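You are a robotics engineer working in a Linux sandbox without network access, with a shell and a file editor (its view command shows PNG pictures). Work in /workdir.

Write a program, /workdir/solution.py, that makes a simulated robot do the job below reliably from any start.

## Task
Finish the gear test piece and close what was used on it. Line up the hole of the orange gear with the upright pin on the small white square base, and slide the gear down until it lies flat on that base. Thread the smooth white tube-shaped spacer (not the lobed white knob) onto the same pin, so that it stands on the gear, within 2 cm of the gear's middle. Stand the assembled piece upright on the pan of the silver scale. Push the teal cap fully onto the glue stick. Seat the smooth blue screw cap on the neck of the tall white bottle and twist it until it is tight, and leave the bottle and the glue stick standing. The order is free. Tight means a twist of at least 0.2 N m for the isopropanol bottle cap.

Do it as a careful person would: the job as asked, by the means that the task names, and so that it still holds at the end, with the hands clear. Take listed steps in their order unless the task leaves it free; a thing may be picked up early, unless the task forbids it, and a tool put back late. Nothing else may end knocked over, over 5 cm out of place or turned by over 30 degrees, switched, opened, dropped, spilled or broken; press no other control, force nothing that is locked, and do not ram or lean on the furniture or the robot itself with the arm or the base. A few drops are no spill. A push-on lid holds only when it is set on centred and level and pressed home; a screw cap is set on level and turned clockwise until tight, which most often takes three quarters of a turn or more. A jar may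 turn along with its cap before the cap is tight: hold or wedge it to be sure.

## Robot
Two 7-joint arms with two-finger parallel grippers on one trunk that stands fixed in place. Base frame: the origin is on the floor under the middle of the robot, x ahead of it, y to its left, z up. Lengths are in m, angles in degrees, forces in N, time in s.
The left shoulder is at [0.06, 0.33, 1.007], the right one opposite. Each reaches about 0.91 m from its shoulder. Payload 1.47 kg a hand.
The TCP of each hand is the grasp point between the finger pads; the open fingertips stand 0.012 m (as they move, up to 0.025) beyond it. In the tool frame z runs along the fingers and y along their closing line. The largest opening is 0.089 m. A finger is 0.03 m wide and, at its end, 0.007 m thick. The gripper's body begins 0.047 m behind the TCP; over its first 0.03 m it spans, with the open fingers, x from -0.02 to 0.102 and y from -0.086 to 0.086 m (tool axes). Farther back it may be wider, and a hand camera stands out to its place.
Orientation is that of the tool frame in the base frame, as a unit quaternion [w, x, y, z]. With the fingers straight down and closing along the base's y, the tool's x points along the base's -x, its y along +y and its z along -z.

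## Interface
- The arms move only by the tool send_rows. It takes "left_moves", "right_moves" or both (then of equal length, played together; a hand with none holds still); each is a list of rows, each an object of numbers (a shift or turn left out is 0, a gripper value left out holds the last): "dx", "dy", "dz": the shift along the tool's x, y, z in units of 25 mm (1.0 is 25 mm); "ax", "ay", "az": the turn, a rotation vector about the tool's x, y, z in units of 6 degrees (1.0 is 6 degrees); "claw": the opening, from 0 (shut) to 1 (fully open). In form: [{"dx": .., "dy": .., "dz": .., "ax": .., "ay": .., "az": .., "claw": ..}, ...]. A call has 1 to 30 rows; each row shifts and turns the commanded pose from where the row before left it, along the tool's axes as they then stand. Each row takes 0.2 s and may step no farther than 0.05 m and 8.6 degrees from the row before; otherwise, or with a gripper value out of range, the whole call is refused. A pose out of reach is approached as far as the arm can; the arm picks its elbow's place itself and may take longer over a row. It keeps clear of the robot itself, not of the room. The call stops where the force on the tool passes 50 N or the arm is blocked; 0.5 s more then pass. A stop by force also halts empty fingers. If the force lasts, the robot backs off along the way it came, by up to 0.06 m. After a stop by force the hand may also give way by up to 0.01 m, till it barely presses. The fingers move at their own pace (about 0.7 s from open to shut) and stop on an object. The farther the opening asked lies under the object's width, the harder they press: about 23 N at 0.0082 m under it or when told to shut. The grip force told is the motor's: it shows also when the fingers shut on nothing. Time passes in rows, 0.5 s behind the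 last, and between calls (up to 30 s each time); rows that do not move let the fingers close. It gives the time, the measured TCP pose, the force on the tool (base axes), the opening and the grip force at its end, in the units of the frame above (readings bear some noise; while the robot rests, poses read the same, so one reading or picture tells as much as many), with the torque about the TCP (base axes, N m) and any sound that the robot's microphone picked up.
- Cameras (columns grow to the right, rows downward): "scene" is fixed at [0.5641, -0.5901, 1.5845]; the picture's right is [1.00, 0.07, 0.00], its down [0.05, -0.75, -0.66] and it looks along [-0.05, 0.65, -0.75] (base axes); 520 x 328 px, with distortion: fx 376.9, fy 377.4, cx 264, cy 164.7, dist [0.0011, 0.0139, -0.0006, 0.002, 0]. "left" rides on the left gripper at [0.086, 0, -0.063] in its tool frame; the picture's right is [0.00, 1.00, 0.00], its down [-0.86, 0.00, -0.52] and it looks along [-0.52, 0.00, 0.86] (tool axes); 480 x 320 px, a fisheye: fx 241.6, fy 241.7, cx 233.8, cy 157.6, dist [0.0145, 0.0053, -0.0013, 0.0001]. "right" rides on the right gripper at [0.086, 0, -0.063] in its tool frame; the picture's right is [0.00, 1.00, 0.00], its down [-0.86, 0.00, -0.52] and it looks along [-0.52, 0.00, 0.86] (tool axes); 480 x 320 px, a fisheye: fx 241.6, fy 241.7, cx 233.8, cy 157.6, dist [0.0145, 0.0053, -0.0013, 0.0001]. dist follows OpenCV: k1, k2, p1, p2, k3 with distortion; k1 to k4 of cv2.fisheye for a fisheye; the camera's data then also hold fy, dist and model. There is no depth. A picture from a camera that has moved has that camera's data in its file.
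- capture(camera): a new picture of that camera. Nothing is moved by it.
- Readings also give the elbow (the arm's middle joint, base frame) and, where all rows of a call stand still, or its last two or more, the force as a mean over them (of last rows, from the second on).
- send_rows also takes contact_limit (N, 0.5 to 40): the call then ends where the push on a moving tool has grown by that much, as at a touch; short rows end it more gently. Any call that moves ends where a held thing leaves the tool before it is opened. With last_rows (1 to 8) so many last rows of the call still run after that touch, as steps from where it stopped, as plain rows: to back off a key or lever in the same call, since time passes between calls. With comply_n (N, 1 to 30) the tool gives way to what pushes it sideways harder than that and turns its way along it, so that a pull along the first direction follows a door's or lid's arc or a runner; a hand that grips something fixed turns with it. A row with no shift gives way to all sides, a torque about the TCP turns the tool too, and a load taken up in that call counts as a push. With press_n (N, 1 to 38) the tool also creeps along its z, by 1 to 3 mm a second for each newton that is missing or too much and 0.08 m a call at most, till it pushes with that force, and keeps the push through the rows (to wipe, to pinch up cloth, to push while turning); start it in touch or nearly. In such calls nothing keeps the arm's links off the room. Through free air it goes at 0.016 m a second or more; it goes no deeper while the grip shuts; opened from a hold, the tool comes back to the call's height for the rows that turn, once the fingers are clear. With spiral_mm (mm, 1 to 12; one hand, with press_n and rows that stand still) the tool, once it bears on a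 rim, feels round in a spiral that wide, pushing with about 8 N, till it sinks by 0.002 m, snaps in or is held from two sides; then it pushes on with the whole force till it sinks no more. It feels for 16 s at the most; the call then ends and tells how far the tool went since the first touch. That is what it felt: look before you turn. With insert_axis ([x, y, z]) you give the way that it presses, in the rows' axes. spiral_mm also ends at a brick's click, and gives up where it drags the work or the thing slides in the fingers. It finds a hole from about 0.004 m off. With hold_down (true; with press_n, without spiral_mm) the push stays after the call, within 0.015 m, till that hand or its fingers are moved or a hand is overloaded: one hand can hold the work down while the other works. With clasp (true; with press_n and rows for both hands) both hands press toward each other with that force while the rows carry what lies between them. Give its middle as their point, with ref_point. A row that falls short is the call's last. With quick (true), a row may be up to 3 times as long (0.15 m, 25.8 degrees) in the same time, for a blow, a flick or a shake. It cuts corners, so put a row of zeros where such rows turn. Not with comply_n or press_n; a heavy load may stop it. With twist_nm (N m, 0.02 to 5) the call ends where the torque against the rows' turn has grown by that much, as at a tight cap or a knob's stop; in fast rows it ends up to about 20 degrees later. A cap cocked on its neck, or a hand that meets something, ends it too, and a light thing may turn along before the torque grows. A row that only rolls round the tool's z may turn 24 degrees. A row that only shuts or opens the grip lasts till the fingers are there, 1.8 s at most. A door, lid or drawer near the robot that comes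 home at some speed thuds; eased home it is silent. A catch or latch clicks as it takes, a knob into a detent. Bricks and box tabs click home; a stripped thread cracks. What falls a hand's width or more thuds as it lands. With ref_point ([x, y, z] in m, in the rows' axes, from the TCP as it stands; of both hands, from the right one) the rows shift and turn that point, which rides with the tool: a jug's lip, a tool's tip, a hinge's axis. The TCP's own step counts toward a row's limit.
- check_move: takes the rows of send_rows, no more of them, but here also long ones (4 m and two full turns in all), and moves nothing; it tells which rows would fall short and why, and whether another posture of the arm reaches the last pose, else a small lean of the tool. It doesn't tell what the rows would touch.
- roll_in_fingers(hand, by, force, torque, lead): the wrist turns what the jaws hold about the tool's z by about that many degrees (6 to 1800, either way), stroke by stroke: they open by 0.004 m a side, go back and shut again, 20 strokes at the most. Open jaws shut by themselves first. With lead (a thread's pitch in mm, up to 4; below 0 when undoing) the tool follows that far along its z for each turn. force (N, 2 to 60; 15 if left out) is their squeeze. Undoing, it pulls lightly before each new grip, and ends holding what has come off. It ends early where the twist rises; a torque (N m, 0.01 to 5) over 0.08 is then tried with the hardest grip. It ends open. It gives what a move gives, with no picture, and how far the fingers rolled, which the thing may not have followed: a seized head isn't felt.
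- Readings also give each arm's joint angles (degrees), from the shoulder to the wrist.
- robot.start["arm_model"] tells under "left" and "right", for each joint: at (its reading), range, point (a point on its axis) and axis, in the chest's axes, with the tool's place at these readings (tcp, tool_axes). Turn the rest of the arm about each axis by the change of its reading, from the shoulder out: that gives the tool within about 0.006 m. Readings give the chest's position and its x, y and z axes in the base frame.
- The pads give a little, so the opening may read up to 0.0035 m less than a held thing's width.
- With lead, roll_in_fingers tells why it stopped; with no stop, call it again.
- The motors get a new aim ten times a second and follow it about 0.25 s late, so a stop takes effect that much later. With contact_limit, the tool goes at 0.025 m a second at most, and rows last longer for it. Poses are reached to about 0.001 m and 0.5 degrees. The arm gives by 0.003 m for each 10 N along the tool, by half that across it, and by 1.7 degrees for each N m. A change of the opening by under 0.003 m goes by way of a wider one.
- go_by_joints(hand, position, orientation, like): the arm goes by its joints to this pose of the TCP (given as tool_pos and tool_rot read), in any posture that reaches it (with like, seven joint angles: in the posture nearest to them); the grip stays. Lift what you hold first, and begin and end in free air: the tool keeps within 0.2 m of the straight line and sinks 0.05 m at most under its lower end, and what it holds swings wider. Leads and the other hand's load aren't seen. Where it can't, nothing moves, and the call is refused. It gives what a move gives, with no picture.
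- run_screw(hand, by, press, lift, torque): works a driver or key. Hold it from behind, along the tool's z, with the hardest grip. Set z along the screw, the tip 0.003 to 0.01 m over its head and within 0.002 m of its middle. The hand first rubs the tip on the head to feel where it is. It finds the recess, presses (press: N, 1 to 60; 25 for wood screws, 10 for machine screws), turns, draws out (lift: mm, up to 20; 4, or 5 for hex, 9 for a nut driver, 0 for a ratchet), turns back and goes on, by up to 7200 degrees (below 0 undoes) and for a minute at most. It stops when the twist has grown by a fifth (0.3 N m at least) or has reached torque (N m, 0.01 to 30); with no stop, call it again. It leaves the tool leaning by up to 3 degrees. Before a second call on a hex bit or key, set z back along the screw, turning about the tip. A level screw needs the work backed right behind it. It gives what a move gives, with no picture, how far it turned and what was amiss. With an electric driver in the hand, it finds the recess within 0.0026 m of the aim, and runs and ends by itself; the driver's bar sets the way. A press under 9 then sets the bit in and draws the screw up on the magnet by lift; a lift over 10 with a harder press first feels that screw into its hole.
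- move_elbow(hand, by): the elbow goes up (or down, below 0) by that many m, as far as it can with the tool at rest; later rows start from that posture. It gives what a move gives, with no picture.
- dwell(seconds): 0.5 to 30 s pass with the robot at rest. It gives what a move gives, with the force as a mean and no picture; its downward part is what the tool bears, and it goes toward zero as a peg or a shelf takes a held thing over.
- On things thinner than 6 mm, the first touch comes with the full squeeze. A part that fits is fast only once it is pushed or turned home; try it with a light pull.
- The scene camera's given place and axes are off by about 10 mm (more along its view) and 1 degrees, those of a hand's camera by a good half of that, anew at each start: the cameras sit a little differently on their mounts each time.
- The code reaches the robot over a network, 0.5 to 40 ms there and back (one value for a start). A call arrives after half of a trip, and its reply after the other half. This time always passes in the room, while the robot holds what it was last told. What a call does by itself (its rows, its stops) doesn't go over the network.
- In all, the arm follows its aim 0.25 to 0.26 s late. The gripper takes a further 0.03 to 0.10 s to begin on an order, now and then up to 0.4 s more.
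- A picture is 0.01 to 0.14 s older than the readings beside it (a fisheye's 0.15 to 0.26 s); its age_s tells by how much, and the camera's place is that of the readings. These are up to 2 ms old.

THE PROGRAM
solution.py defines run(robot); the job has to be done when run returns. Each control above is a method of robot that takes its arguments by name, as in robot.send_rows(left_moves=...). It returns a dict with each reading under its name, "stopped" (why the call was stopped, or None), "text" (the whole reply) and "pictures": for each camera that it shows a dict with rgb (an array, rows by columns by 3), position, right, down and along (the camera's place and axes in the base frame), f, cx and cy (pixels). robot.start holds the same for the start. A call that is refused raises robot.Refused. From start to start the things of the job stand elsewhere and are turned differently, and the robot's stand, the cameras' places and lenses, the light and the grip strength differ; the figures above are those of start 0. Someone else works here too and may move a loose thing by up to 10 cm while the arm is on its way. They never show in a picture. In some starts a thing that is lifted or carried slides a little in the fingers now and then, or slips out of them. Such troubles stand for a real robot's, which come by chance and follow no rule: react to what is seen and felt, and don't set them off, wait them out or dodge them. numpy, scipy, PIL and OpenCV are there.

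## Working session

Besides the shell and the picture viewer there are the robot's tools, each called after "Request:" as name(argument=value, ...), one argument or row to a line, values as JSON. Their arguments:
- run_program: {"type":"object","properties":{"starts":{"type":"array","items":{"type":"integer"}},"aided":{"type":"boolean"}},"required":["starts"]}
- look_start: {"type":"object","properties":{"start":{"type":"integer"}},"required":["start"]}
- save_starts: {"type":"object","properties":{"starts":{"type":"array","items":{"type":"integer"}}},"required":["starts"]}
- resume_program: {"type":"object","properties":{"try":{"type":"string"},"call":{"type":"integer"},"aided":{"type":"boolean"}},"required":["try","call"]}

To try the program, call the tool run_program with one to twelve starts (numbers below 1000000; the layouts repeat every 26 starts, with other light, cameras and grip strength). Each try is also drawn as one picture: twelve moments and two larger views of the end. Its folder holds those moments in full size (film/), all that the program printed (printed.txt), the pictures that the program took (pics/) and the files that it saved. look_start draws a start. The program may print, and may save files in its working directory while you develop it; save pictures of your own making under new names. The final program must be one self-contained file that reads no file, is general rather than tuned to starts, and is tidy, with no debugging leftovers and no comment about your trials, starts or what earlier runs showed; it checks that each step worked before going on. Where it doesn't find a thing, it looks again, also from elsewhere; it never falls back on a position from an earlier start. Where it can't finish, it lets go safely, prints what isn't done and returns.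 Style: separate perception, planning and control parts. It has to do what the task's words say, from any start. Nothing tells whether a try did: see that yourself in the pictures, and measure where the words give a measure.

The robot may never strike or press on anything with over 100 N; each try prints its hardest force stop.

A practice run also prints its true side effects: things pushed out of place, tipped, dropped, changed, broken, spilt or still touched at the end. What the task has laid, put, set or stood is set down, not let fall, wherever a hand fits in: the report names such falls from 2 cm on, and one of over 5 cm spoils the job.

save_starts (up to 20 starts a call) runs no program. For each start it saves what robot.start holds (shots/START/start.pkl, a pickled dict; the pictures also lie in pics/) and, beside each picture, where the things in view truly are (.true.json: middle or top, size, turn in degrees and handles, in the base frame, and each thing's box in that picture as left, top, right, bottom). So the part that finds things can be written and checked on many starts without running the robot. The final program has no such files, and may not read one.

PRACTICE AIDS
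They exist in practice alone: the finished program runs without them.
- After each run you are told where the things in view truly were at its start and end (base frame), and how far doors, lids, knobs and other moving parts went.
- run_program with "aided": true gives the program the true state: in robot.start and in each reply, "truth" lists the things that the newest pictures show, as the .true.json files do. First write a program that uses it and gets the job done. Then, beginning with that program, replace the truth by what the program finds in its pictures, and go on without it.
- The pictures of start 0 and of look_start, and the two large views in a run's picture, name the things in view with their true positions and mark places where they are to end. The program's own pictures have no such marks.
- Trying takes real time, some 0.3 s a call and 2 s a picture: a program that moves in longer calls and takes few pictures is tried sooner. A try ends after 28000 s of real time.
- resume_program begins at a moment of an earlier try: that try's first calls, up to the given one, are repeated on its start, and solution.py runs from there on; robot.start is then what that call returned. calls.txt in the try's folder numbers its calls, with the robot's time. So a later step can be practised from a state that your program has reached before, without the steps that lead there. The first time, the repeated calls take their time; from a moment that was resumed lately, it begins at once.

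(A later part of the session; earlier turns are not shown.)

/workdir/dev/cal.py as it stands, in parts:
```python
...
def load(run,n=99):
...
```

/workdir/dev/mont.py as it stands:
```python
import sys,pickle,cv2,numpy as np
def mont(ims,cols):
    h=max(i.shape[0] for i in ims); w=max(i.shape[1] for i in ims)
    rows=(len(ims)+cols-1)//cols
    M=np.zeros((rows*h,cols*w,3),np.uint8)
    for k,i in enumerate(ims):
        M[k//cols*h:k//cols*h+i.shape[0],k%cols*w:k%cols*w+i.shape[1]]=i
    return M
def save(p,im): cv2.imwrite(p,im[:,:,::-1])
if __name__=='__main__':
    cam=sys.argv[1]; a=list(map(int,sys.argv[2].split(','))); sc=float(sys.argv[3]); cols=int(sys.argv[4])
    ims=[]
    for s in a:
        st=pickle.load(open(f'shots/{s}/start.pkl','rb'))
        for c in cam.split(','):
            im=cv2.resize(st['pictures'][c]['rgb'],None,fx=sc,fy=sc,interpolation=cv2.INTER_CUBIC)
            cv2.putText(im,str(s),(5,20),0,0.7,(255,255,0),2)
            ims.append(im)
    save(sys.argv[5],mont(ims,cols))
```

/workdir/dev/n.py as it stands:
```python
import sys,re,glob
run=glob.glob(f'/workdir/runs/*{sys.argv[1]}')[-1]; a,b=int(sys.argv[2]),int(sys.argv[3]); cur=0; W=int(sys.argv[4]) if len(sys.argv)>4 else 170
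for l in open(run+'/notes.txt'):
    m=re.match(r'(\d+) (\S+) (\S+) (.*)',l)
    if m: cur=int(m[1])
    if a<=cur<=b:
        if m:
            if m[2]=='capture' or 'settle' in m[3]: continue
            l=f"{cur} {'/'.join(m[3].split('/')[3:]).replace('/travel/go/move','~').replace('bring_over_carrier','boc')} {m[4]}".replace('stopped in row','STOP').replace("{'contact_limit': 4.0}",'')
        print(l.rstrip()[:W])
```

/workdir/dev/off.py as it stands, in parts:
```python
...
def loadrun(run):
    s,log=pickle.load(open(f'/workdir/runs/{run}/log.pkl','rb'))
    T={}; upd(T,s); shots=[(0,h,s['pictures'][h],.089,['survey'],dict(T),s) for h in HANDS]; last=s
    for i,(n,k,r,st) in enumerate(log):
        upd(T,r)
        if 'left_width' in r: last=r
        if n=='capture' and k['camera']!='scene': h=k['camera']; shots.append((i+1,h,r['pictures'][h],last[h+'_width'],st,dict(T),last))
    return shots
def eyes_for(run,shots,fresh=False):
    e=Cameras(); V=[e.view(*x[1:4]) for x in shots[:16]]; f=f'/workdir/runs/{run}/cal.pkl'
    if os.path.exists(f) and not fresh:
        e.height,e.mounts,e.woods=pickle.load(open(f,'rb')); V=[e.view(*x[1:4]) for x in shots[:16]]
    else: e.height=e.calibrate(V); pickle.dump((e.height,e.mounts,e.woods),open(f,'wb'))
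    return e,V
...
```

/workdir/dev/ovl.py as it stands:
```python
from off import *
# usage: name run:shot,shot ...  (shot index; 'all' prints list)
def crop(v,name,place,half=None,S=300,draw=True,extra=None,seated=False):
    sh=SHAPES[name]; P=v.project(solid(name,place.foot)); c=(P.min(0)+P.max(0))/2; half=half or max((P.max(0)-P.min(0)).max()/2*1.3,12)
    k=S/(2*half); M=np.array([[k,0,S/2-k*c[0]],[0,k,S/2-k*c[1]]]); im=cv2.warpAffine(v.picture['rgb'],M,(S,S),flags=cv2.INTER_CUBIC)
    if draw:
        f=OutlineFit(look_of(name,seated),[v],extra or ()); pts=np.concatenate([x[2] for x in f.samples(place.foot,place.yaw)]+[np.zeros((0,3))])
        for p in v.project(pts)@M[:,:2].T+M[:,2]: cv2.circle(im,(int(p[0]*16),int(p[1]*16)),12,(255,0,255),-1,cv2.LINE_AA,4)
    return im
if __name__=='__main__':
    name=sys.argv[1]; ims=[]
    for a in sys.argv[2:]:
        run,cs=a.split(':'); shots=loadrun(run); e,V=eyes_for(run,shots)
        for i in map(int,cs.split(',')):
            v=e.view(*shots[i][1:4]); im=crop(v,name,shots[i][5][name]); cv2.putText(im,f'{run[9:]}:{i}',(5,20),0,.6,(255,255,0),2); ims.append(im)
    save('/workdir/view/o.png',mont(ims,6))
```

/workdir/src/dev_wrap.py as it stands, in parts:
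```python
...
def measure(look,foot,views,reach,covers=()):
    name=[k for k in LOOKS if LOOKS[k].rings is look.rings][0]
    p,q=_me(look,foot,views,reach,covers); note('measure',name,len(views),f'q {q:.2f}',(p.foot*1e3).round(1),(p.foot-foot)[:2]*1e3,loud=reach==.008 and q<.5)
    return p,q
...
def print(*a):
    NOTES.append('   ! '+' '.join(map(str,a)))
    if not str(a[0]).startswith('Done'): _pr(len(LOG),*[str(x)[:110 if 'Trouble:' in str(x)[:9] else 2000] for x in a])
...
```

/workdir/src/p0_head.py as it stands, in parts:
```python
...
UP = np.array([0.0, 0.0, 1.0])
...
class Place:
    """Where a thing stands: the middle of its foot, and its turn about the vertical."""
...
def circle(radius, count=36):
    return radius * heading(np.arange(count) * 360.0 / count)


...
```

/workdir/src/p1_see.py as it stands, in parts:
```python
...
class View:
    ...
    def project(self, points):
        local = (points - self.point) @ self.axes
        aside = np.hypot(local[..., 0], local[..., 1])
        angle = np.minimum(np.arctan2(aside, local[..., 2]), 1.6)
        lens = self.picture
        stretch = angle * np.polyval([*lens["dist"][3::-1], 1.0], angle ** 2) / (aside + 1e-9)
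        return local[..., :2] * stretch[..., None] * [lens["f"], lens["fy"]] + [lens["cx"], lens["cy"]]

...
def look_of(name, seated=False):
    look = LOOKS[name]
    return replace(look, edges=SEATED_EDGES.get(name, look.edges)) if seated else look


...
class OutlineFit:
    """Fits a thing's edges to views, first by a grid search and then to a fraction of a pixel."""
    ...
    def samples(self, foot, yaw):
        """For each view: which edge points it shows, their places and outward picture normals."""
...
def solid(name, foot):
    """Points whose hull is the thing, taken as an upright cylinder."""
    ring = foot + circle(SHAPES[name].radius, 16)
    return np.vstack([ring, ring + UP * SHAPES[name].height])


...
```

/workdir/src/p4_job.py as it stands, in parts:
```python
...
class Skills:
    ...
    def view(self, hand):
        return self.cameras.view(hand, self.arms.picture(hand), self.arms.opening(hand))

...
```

View /workdir/view/a.png

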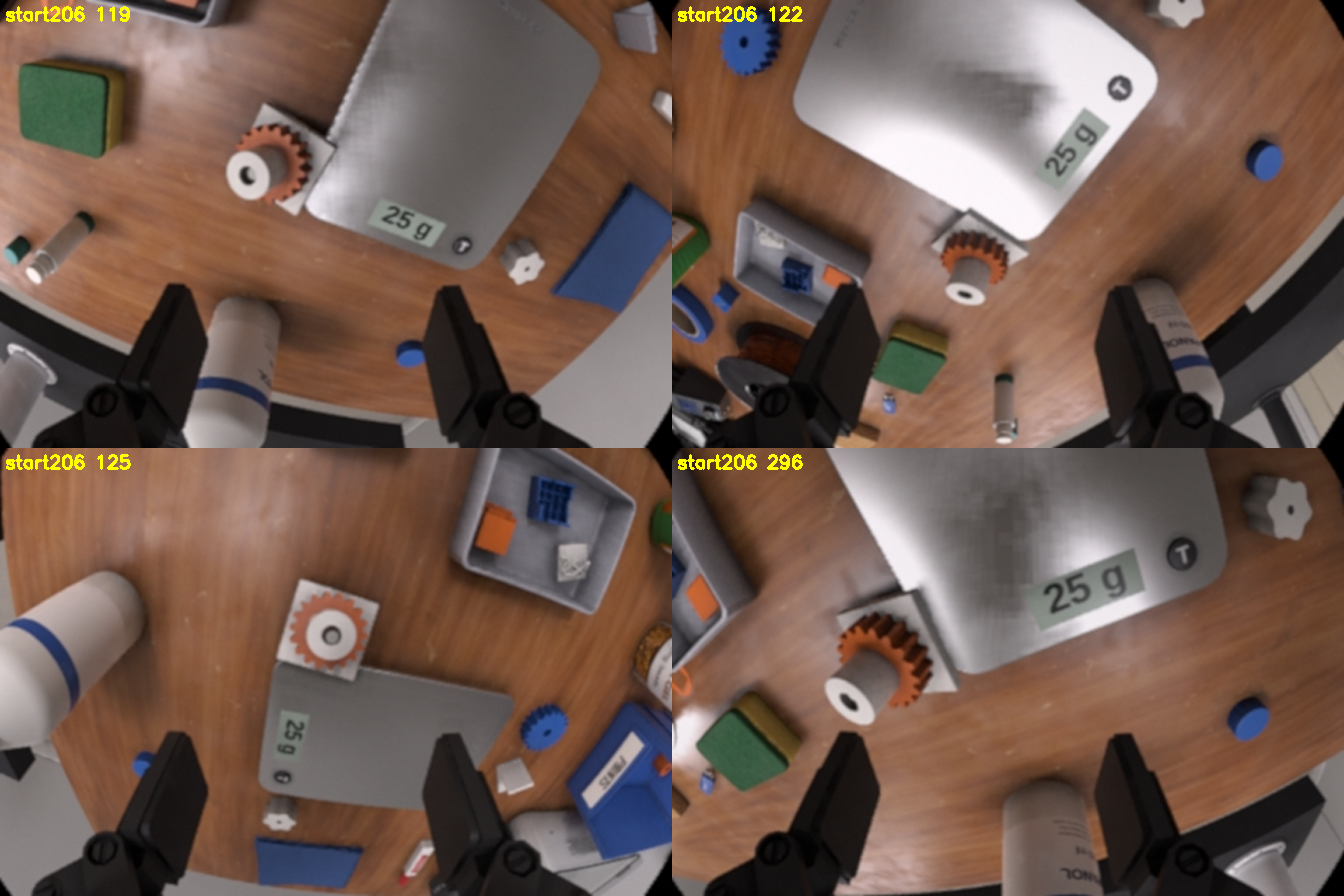

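```bash
cd /workdir && python dev/n.py 020_start207 196 205 150; python dev/n.py 020_start207 252 268 150;python dev/n.py 020_start207 312 335 130; cd dev; OMP_NUM_THREADS=1 python - <<'E'
from ovl import *
ims=[]
run='020_start207'; shots=loadrun(run); e,V=eyes_for(run,shots)
for s in shots:
    if 'approach' in s[4] and 'cap_bottle' in s[4] and 'bring_over_carrier' in s[4] and 'fetch' not in s[4]:
        v=e.view(*s[1:4]); T=s[5]; f=T['bottle'].foot*[1,1,0]+UP*e.height
        cov=[solid('bottle cap',T['bottle cap'].foot)]
        p,q=measure(look_of('bottle'),f,[v],.008,cov); print(s[0],q,(p.foot-f)*1e3)
        ims+=[crop(v,'bottle cap',Place(f+UP*.167),draw=False,half=45)]
        im=ims[-1].copy(); P=v.project(solid('bottle cap',f+UP*.167)); c=(P.min(0)+P.max(0))/2; k=300/90
        for x in OutlineFit(look_of('bottle'),[v],cov).samples(p.foot,0):
            for u in (v.project(x[2])-c)*k+150: cv2.circle(im,(int(u[0]),int(u[1])),1,(255,0,255),-1)
        ims.append(im)
run='020_start204'; shots=loadrun(run); e,V=eyes_for(run,shots)
for s in shots:
    if 95<s[0]<108 and s[3]<.035:
        v=e.view(*s[1:4]); ims.append(crop(v,'spacer',s[5]['spacer'],draw=False)); print(s[0])
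save('/workdir/view/o.png',mont(ims,6))
E
grep "in hand spacer" ../runs/020_start204/notes.txt
```

```text
199 boc/fetch/pick/grip/set_opening  | r t257.5 [0.5208, -0.1711, 0.787] F[-0.2, 0.4, 0.0] Tz0.02 w0.0333 j7 -2.4
   # in hand bottle cap first [-0.98  0.72 -0.26] true [-0.28 -0.73 -0.51]
202 boc/approach~  | r t264.5 [0.3305, -0.1781, 1.0038] F[-0.2, 0.3, -0.2] Tz0.03 w0.0333 j7 -0.2
   # measure bottle 1 q 0.97 [ 365.2 -159.3  759.9] [-0.07 -0.98]
   # in hand bottle cap later [-0.14 -0.06  0.22] true [-0.35 -0.56 -0.65]
205 boc/go/move  | r t267.3 [0.3644, -0.1583, 0.978] F[-0.4, -0.2, 0.4] Tz0.02 w0.0333 j7 -0.7
252 boc/fetch/pick/grip/feel_towards  | r t319.4 [0.5094, -0.1218, 0.7873] F[-0.2, 0.2, 0.0] Tz-0.04 w0.0522 j7 -16.4
256 boc/fetch/pick/grip/set_opening  | r t323.3 [0.5105, -0.1199, 0.7866] F[-1.0, 0.1, 0.3] Tz0.02 w0.0336 j7 -15.6
   # in hand bottle cap first [-0.57  0.63  0.08] true [-0.05 -1.15 -0.01]
259 boc/approach~  | r t330.3 [0.3323, -0.1799, 1.0062] F[-0.1, 0.7, -0.6] Tz0.01 w0.0336 j7 -0.7
   # measure bottle 1 q 0.96 [ 365.5 -159.   759.9] [0.27 0.29]
   # in hand bottle cap later [-0.09  0.03  0.16] true [-0.07 -0.96  0.51]
262 boc/go/move  | r t333.1 [0.3643, -0.158, 0.9752] F[-0.2, -0.6, -0.2] Tz0.03 w0.0336 j7 -0.4
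   # in hand bottle cap later [ 0.2   0.07 -0.31] true [-0.31 -0.21 -0.33]
313 boc/fetch/pick/grip/set_opening  | r t388.3 [0.4394, -0.2899, 0.7868] F[0.0, 0.2, -0.2] Tz-0.02 w0.0337 j7 -4.6
   # in hand bottle cap first [-0.6   0.64  0.25] true [-0.12 -0.44 -0.  ]
316 boc/approach~  | r t394.9 [0.3303, -0.1786, 1.0054] F[0.0, -0.4, 0.0] Tz0.0 w0.0337 j7 -1.7
   # measure bottle 1 q 0.97 [ 365.5 -159.3  759.9] [ 0.06 -0.26]
   # in hand bottle cap later [-0.2 -0.   0.2] true [ 0.   -0.82  0.48]
319 boc/go/move  | r t397.7 [0.3665, -0.159, 0.9742] F[0.4, -1.0, 0.1] Tz0.02 w0.0337 j7 -1.7
   # in hand bottle cap later [ 0.03 -0.03 -0.23] true [-0.35 -0.21 -0.23]
327 lower_home/feel_towards  | r t404.7 [0.3639, -0.1595, 0.9698] F[0.7, 0.1, -0.4] Tz-0.01 w0.0337 j7 -1.6  STOP 5 (right hand): 
328 lower_home/go/move  | r t405.6 [0.3638, -0.1592, 0.974] F[-0.2, 0.1, -1.2] Tz-0.02 w0.0337 j7 -1.0
334 lower_home/feel_towards  | r t411.4 [0.3662, -0.158, 0.9701] F[0.0, -0.3, 0.1] Tz0.02 w0.0337 j7 -1.6  STOP 4 (right hand): th
335 lower_home/go/move  | r t412.3 [0.3667, -0.1586, 0.9748] F[-0.3, 0.3, 0.3] Tz0.0 w0.0337 j7 -1.7
204 0.9672131147540983 [ 0.18 -1.32 -0.  ]
261 0.9647954819735902 [ 0.45 -1.03 -0.  ]
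318 0.9657301459289175 [ 0.52 -1.29 -0.  ]
101
104
107
   # in hand spacer first [-1.    0.62  0.73] true [-1.27 -0.14 -0.15]
   # in hand spacer first [ 1.64  0.56 -1.53] true [ 0.33 -0.76  0.61]
   # in hand spacer later [-0.08  0.1  -0.22] true [-0.51 -0.64  1.13]
   # in hand spacer later [ 3.09 -1.25 -2.85] true [-0.   -0.12  0.48]
   # in hand spacer first [ 1.34  0.59 -1.83] true [ 0.15 -0.66 -0.32]
   # in hand spacer later [ 0.59  0.02 -0.74] true [-0.2  -0.16 -0.04]
   # in hand spacer later [ 0.89 -0.38 -1.01] true [-0.19 -0.53  0.49]
```

View /workdir/view/o.png

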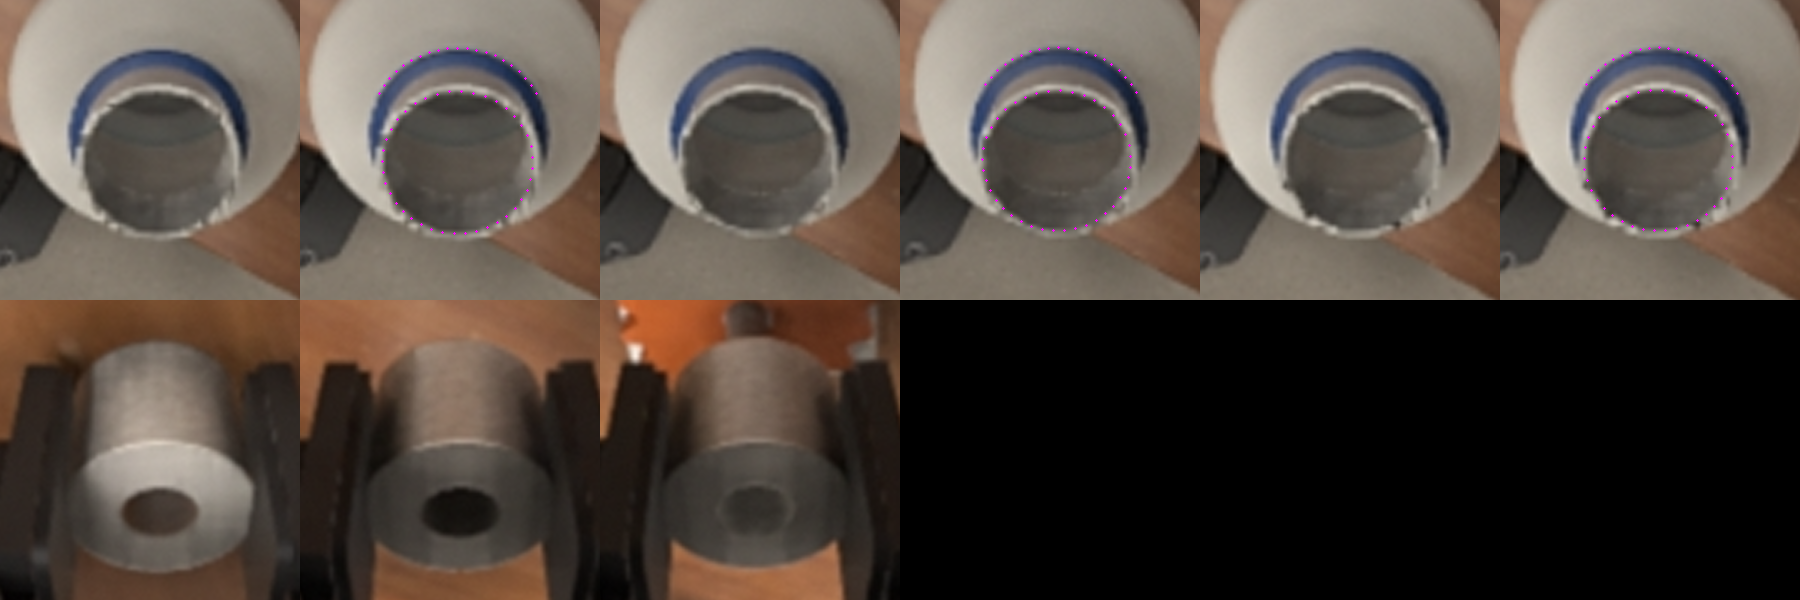

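```bash
cd /workdir/dev && cat > pk.py <<'E'
import sys,pickle,glob,numpy as np,collections
C=collections.defaultdict(list)
for f in sorted(sum((glob.glob(f'/workdir/runs/{a}/log.pkl') for a in sys.argv[1:]),[])):
    s,l=pickle.load(open(f,'rb')); cur=[]
    for i,(n,k,r,st) in enumerate(l):
        if st[-2:]==['lower_home','feel_towards']:
            h='left' if 'left_moves' in k else 'right'; w=r[h+'_width']
            part='gear' if w>.045 else 'bcap' if w>.0315 else 'spacer' if w>.027 else 'gcap'
            cur.append((part,np.array(r[h+'_tool_pos'])*1e3))
        if cur and 'lower_home' not in st:
            C[cur[0][0]].append(len(cur))
            if len(cur)>1: print(f.split('/')[-2][9:],cur[0][0],*[(p-cur[0][1]).round(1).tolist() for _,p in cur[1:]])
            cur=[]
for k,v in C.items(): print(k,collections.Counter(v))
E
python pk.py '01[678]_*' '020_*'
cat > t8.py <<'E'
from off import *
runs=[os.path.basename(r) for r in sorted(glob.glob('/workdir/runs/01[78]_*')+glob.glob('/workdir/runs/020_*'))]
D=[]
for run in runs:
    shots=loadrun(run); e,V=eyes_for(run,shots); cur=None
    for s in shots[16:]:
        w=s[3]; name='gear' if .05<w<.054 else 'bottle cap' if .0315<w<.035 else 'spacer' if .0285<w<.031 else 'glue cap' if .023<w<.026 else None
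        if s[6][s[1]+'_finger_force']<5: name=None
        if not name or name not in s[5]: continue
        v=e.view(*s[1:4]); foot=(s[5][name].foot-v.tool_point)@v.tool_axes
        if s[4][-3]=='pick': cur=[]; D.append((run,name,cur))
        if cur is not None and D[-1][1]==name: cur.append((v,foot))
pickle.dump([(r,n,[(v.hand,v.picture,v.opening,v.point,v.axes,f) for v,f in c]) for r,n,c in D if len(c)>1],open('/tmp/inhand.pkl','wb')); print(len(D))
E
OMP_NUM_THREADS=1 python t8.py
```

```text
16 gcap [1.9, -2.6, 6.9] [0.5, -0.4, -0.2] [-0.8, -1.1, -10.6]
21 spacer [1.4, -0.4, 0.1] [-1.2, 1.3, -20.9]
21 bcap [0.2, 0.7, -0.4] [-0.6, 0.5, -0.2] [-1.7, 0.3, -9.7]
115 gcap [0.5, -0.6, 0.1] [-1.0, 0.4, -0.7]
115 bcap [1.0, -0.1, -9.0]
117 spacer [1.9, -0.9, 0.6] [1.1, 0.8, -20.4]
117 gcap [0.7, 1.4, -7.6]
119 gcap [1.6, 0.8, -10.2]
119 bcap [0.9, -0.3, -0.4] [-1.1, 0.5, -9.7]
122 bcap [0.3, -0.1, -9.4]
129 bcap [0.7, 0.5, -9.6]
130 gear [2.5, -0.6, -37.0]
131 gear [2.3, 0.3, -36.7]
131 gcap [1.5, 0.6, -10.6]
133 spacer [2.3, -1.1, -21.1]
133 gcap [0.0, 0.3, -0.1] [-0.2, 0.9, -10.4]
133 bcap [0.9, 2.5, -9.6]
136 gcap [0.5, 1.2, -10.2]
137 bcap [0.8, 1.4, -0.2] [-0.2, 2.0, -0.1] [-2.3, -0.6, -9.6]
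138 bcap [1.2, -0.5, 0.3] [0.1, 0.5, -8.9]
139 gcap [2.3, 0.0, 0.1] [0.0, 1.6, -10.2]
200 spacer [-0.3, -1.1, 0.1] [-2.1, 1.5, -21.0]
200 bcap [2.3, 1.3, -0.3] [0.8, 1.3, -9.3]
201 bcap [0.9, -1.2, 0.1] [-1.0, 0.3, -0.1] [-2.8, -0.2, 0.2] [-1.5, -1.6, -9.4]
202 bcap [-0.1, -0.7, 0.0] [-0.9, 1.1, -9.2]
203 gcap [1.3, 0.5, -10.2]
204 spacer [0.7, -0.1, -0.1] [0.0, 1.6, -20.8] [-1.1, 0.5, -0.3] [0.4, -1.6, -20.9]
206 spacer [0.7, 0.6, 0.3] [-0.4, 1.4, -21.1]
206 gcap [0.3, 0.8, -10.4]
207 gear [0.6, -0.4, 0.1] [-1.5, 1.6, -36.9]
207 gcap [0.2, 0.3, -10.4]
207 bcap [1.8, 1.1, -0.1] [0.9, 2.2, 0.1] [-0.2, 0.4, -0.2] [-0.4, -1.2, 0.1]
207 bcap [1.6, 2.3, 1.0] [1.0, 1.1, 0.7] [-2.2, 0.8, 0.8] [-0.4, -0.4, 0.4]
207 bcap [2.3, 1.5, 0.3] [-0.1, 0.6, -9.3]
gear Counter({1: 31, 2: 2, 3: 1})
spacer Counter({1: 29, 3: 4, 2: 1, 5: 1})
gcap Counter({1: 23, 2: 7, 3: 3, 4: 1})
bcap Counter({1: 22, 3: 5, 2: 4, 5: 3, 4: 2})
139
```

```bash
cd /workdir; ls; ls dev src; wc -l src/*.py; cat src/p0_head.py
```

```text
dev
pics
runs
shots
solution.py
src
start0
view
dev:
base.py
build.sh
cal.py
cal2.py
cams.py
col.py
crops.py
e1.py
e2.py
e3.py
e4.py
e5.py
e6.py
e7.py
mont.py
mount.py
mp.py
n.py
off.py
ov.py
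ovl.py
pics.py
pk.py
sel.py
sv.py
t1.py
t2.py
t3.py
t4.py
t5.py
t6.py
t7.py
t8.py
tab.py
tw.py

src:
dev_wrap.py
p0_head.py
p1_see.py
p1_stub.py
p2_plan.py
p3_ctrl.py
p4_job.py
   53 src/dev_wrap.py
  154 src/p0_head.py
  571 src/p1_see.py
   29 src/p1_stub.py
  243 src/p2_plan.py
  133 src/p3_ctrl.py
  486 src/p4_job.py
 1669 total
"""Finish the gear test piece, stand it on the scale, cap the glue stick and the bottle.

Perception finds the things in the hand cameras' pictures, planning chooses hands, grasps
and routes, control moves the arms, and the job strings the checked steps together.
Lengths are in m, angles in degrees, forces in N.
"""
from dataclasses import dataclass, replace
from functools import cached_property, lru_cache, partial
from itertools import combinations, product

import cv2
import numpy as np
from scipy import ndimage
from scipy.optimize import least_squares
from scipy.spatial.transform import Rotation

# --------------------------------------------------------------------------------------
# Common ground: the things of the job and a little geometry
# --------------------------------------------------------------------------------------

HANDS = ("left", "right")
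UP = np.array([0.0, 0.0, 1.0])
NOMINAL_BENCH_HEIGHT = 0.76
FULL_OPENING = 0.089


@dataclass(frozen=True)
class Shape:
    """A thing's size, and how wide it is and how far above its foot the fingers take it."""
    radius: float
    height: float
    grip_width: float = 0.0
    grip_above: float = 0.0


SHAPES = {
    "gear": Shape(0.027, 0.016, 0.053, 0.003),
    "spacer": Shape(0.015, 0.025, 0.030, 0.006),
    "axle": Shape(0.042, 0.045, 0.060, 0.0012),
    "glue cap": Shape(0.0125, 0.028, 0.025, 0.008),
    "glue stick": Shape(0.0125, 0.087, 0.025, 0.040),
    "bottle cap": Shape(0.017, 0.016, 0.034, 0.003),
    "bottle": Shape(0.035, 0.183, 0.029, 0.168),
    "scale": Shape(0.139, 0.018),
}
BASE_SIDE, BASE_HEIGHT = 0.060, 0.007
SCALE_SIDES = (0.22, 0.17)

# Each part's carrier, and the height of the part's foot over the carrier's when it is home.
SEATS = {
    "gear": ("axle", BASE_HEIGHT),
    "spacer": ("axle", BASE_HEIGHT + SHAPES["gear"].height),
    "glue cap": ("glue stick", 0.068),
    "bottle cap": ("bottle", 0.172),
}


class Trouble(Exception):
    """A step did not go as planned and may be tried again."""


@dataclass(frozen=True)
class Place:
    """Where a thing stands: the middle of its foot, and its turn about the vertical."""
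    foot: np.ndarray
    yaw: float = 0.0


@dataclass(frozen=True)
class Pose:
    """A tool pose with level jaws: fingers down, turned by yaw, tilted towards the camera."""
    point: np.ndarray
    yaw: float
    tilt: float = 0.0

    @cached_property
    def axes(self):
        return Rotation.from_euler("ZY", [self.yaw, 180.0 + self.tilt], degrees=True).as_matrix()

    def shifted(self, shift):
        return replace(self, point=self.point + shift)

    def at_height(self, height):
        return self.shifted(UP * (height - self.point[2]))

    def towards(self, other, share):
        return Pose(self.point + share * (other.point - self.point),
                    self.yaw + share * (other.yaw - self.yaw),
                    self.tilt + share * (other.tilt - self.tilt))


@dataclass(frozen=True)
class Load:
    """What a hand holds: its foot in the tool frame, and the tool's tilt and yaw against it.

    Where the camera first saw the foot is kept too, so that a later slide can be told.
    """
    name: str
    foot: np.ndarray
    tilt: float = 0.0
    turn: float = 0.0
    seen: np.ndarray = None

    @classmethod
    def taken(cls, name, place, grasp):
        return cls(name, (place.foot - grasp.point) @ grasp.axes, grasp.tilt, place.yaw - grasp.yaw)

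    def pose_for(self, foot, yaw):
        pose = Pose(foot, yaw, self.tilt)
        return pose.shifted(-pose.axes @ self.foot)

    def place_at(self, pose):
        return Place(pose.point + pose.axes @ self.foot, pose.yaw + self.turn)

    @property
    def below(self):
        return self.pose_for(np.zeros(3), 0.0).point[2]

    @property
    def points(self):
        return self.foot + circle(SHAPES[self.name].radius, 12) @ Pose(UP, 0.0, self.tilt).axes


def unit(vectors):
    return vectors / np.maximum(np.linalg.norm(vectors, axis=-1, keepdims=True), 1e-12)


def heading(angle):
    """The level unit vectors at these angles from the base's x."""
    angle = np.radians(angle)
    return np.stack([np.cos(angle), np.sin(angle), np.zeros_like(angle)], -1)


def circle(radius, count=36):
    return radius * heading(np.arange(count) * 360.0 / count)


def yaw_turn(yaw):
    return Rotation.from_euler("z", yaw, degrees=True).as_matrix()


def level_distance(a, b):
    return np.linalg.norm((a - b)[..., :2], axis=-1)


def other_hand(hand):
    return HANDS[1 - HANDS.index(hand)]


def fingertip_length(opening):
    """How far the fingertips stand beyond the TCP; they swing forward as they shut."""
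    return np.sqrt(0.055 ** 2 - (opening / 2 - 0.009) ** 2) - 0.0298
```

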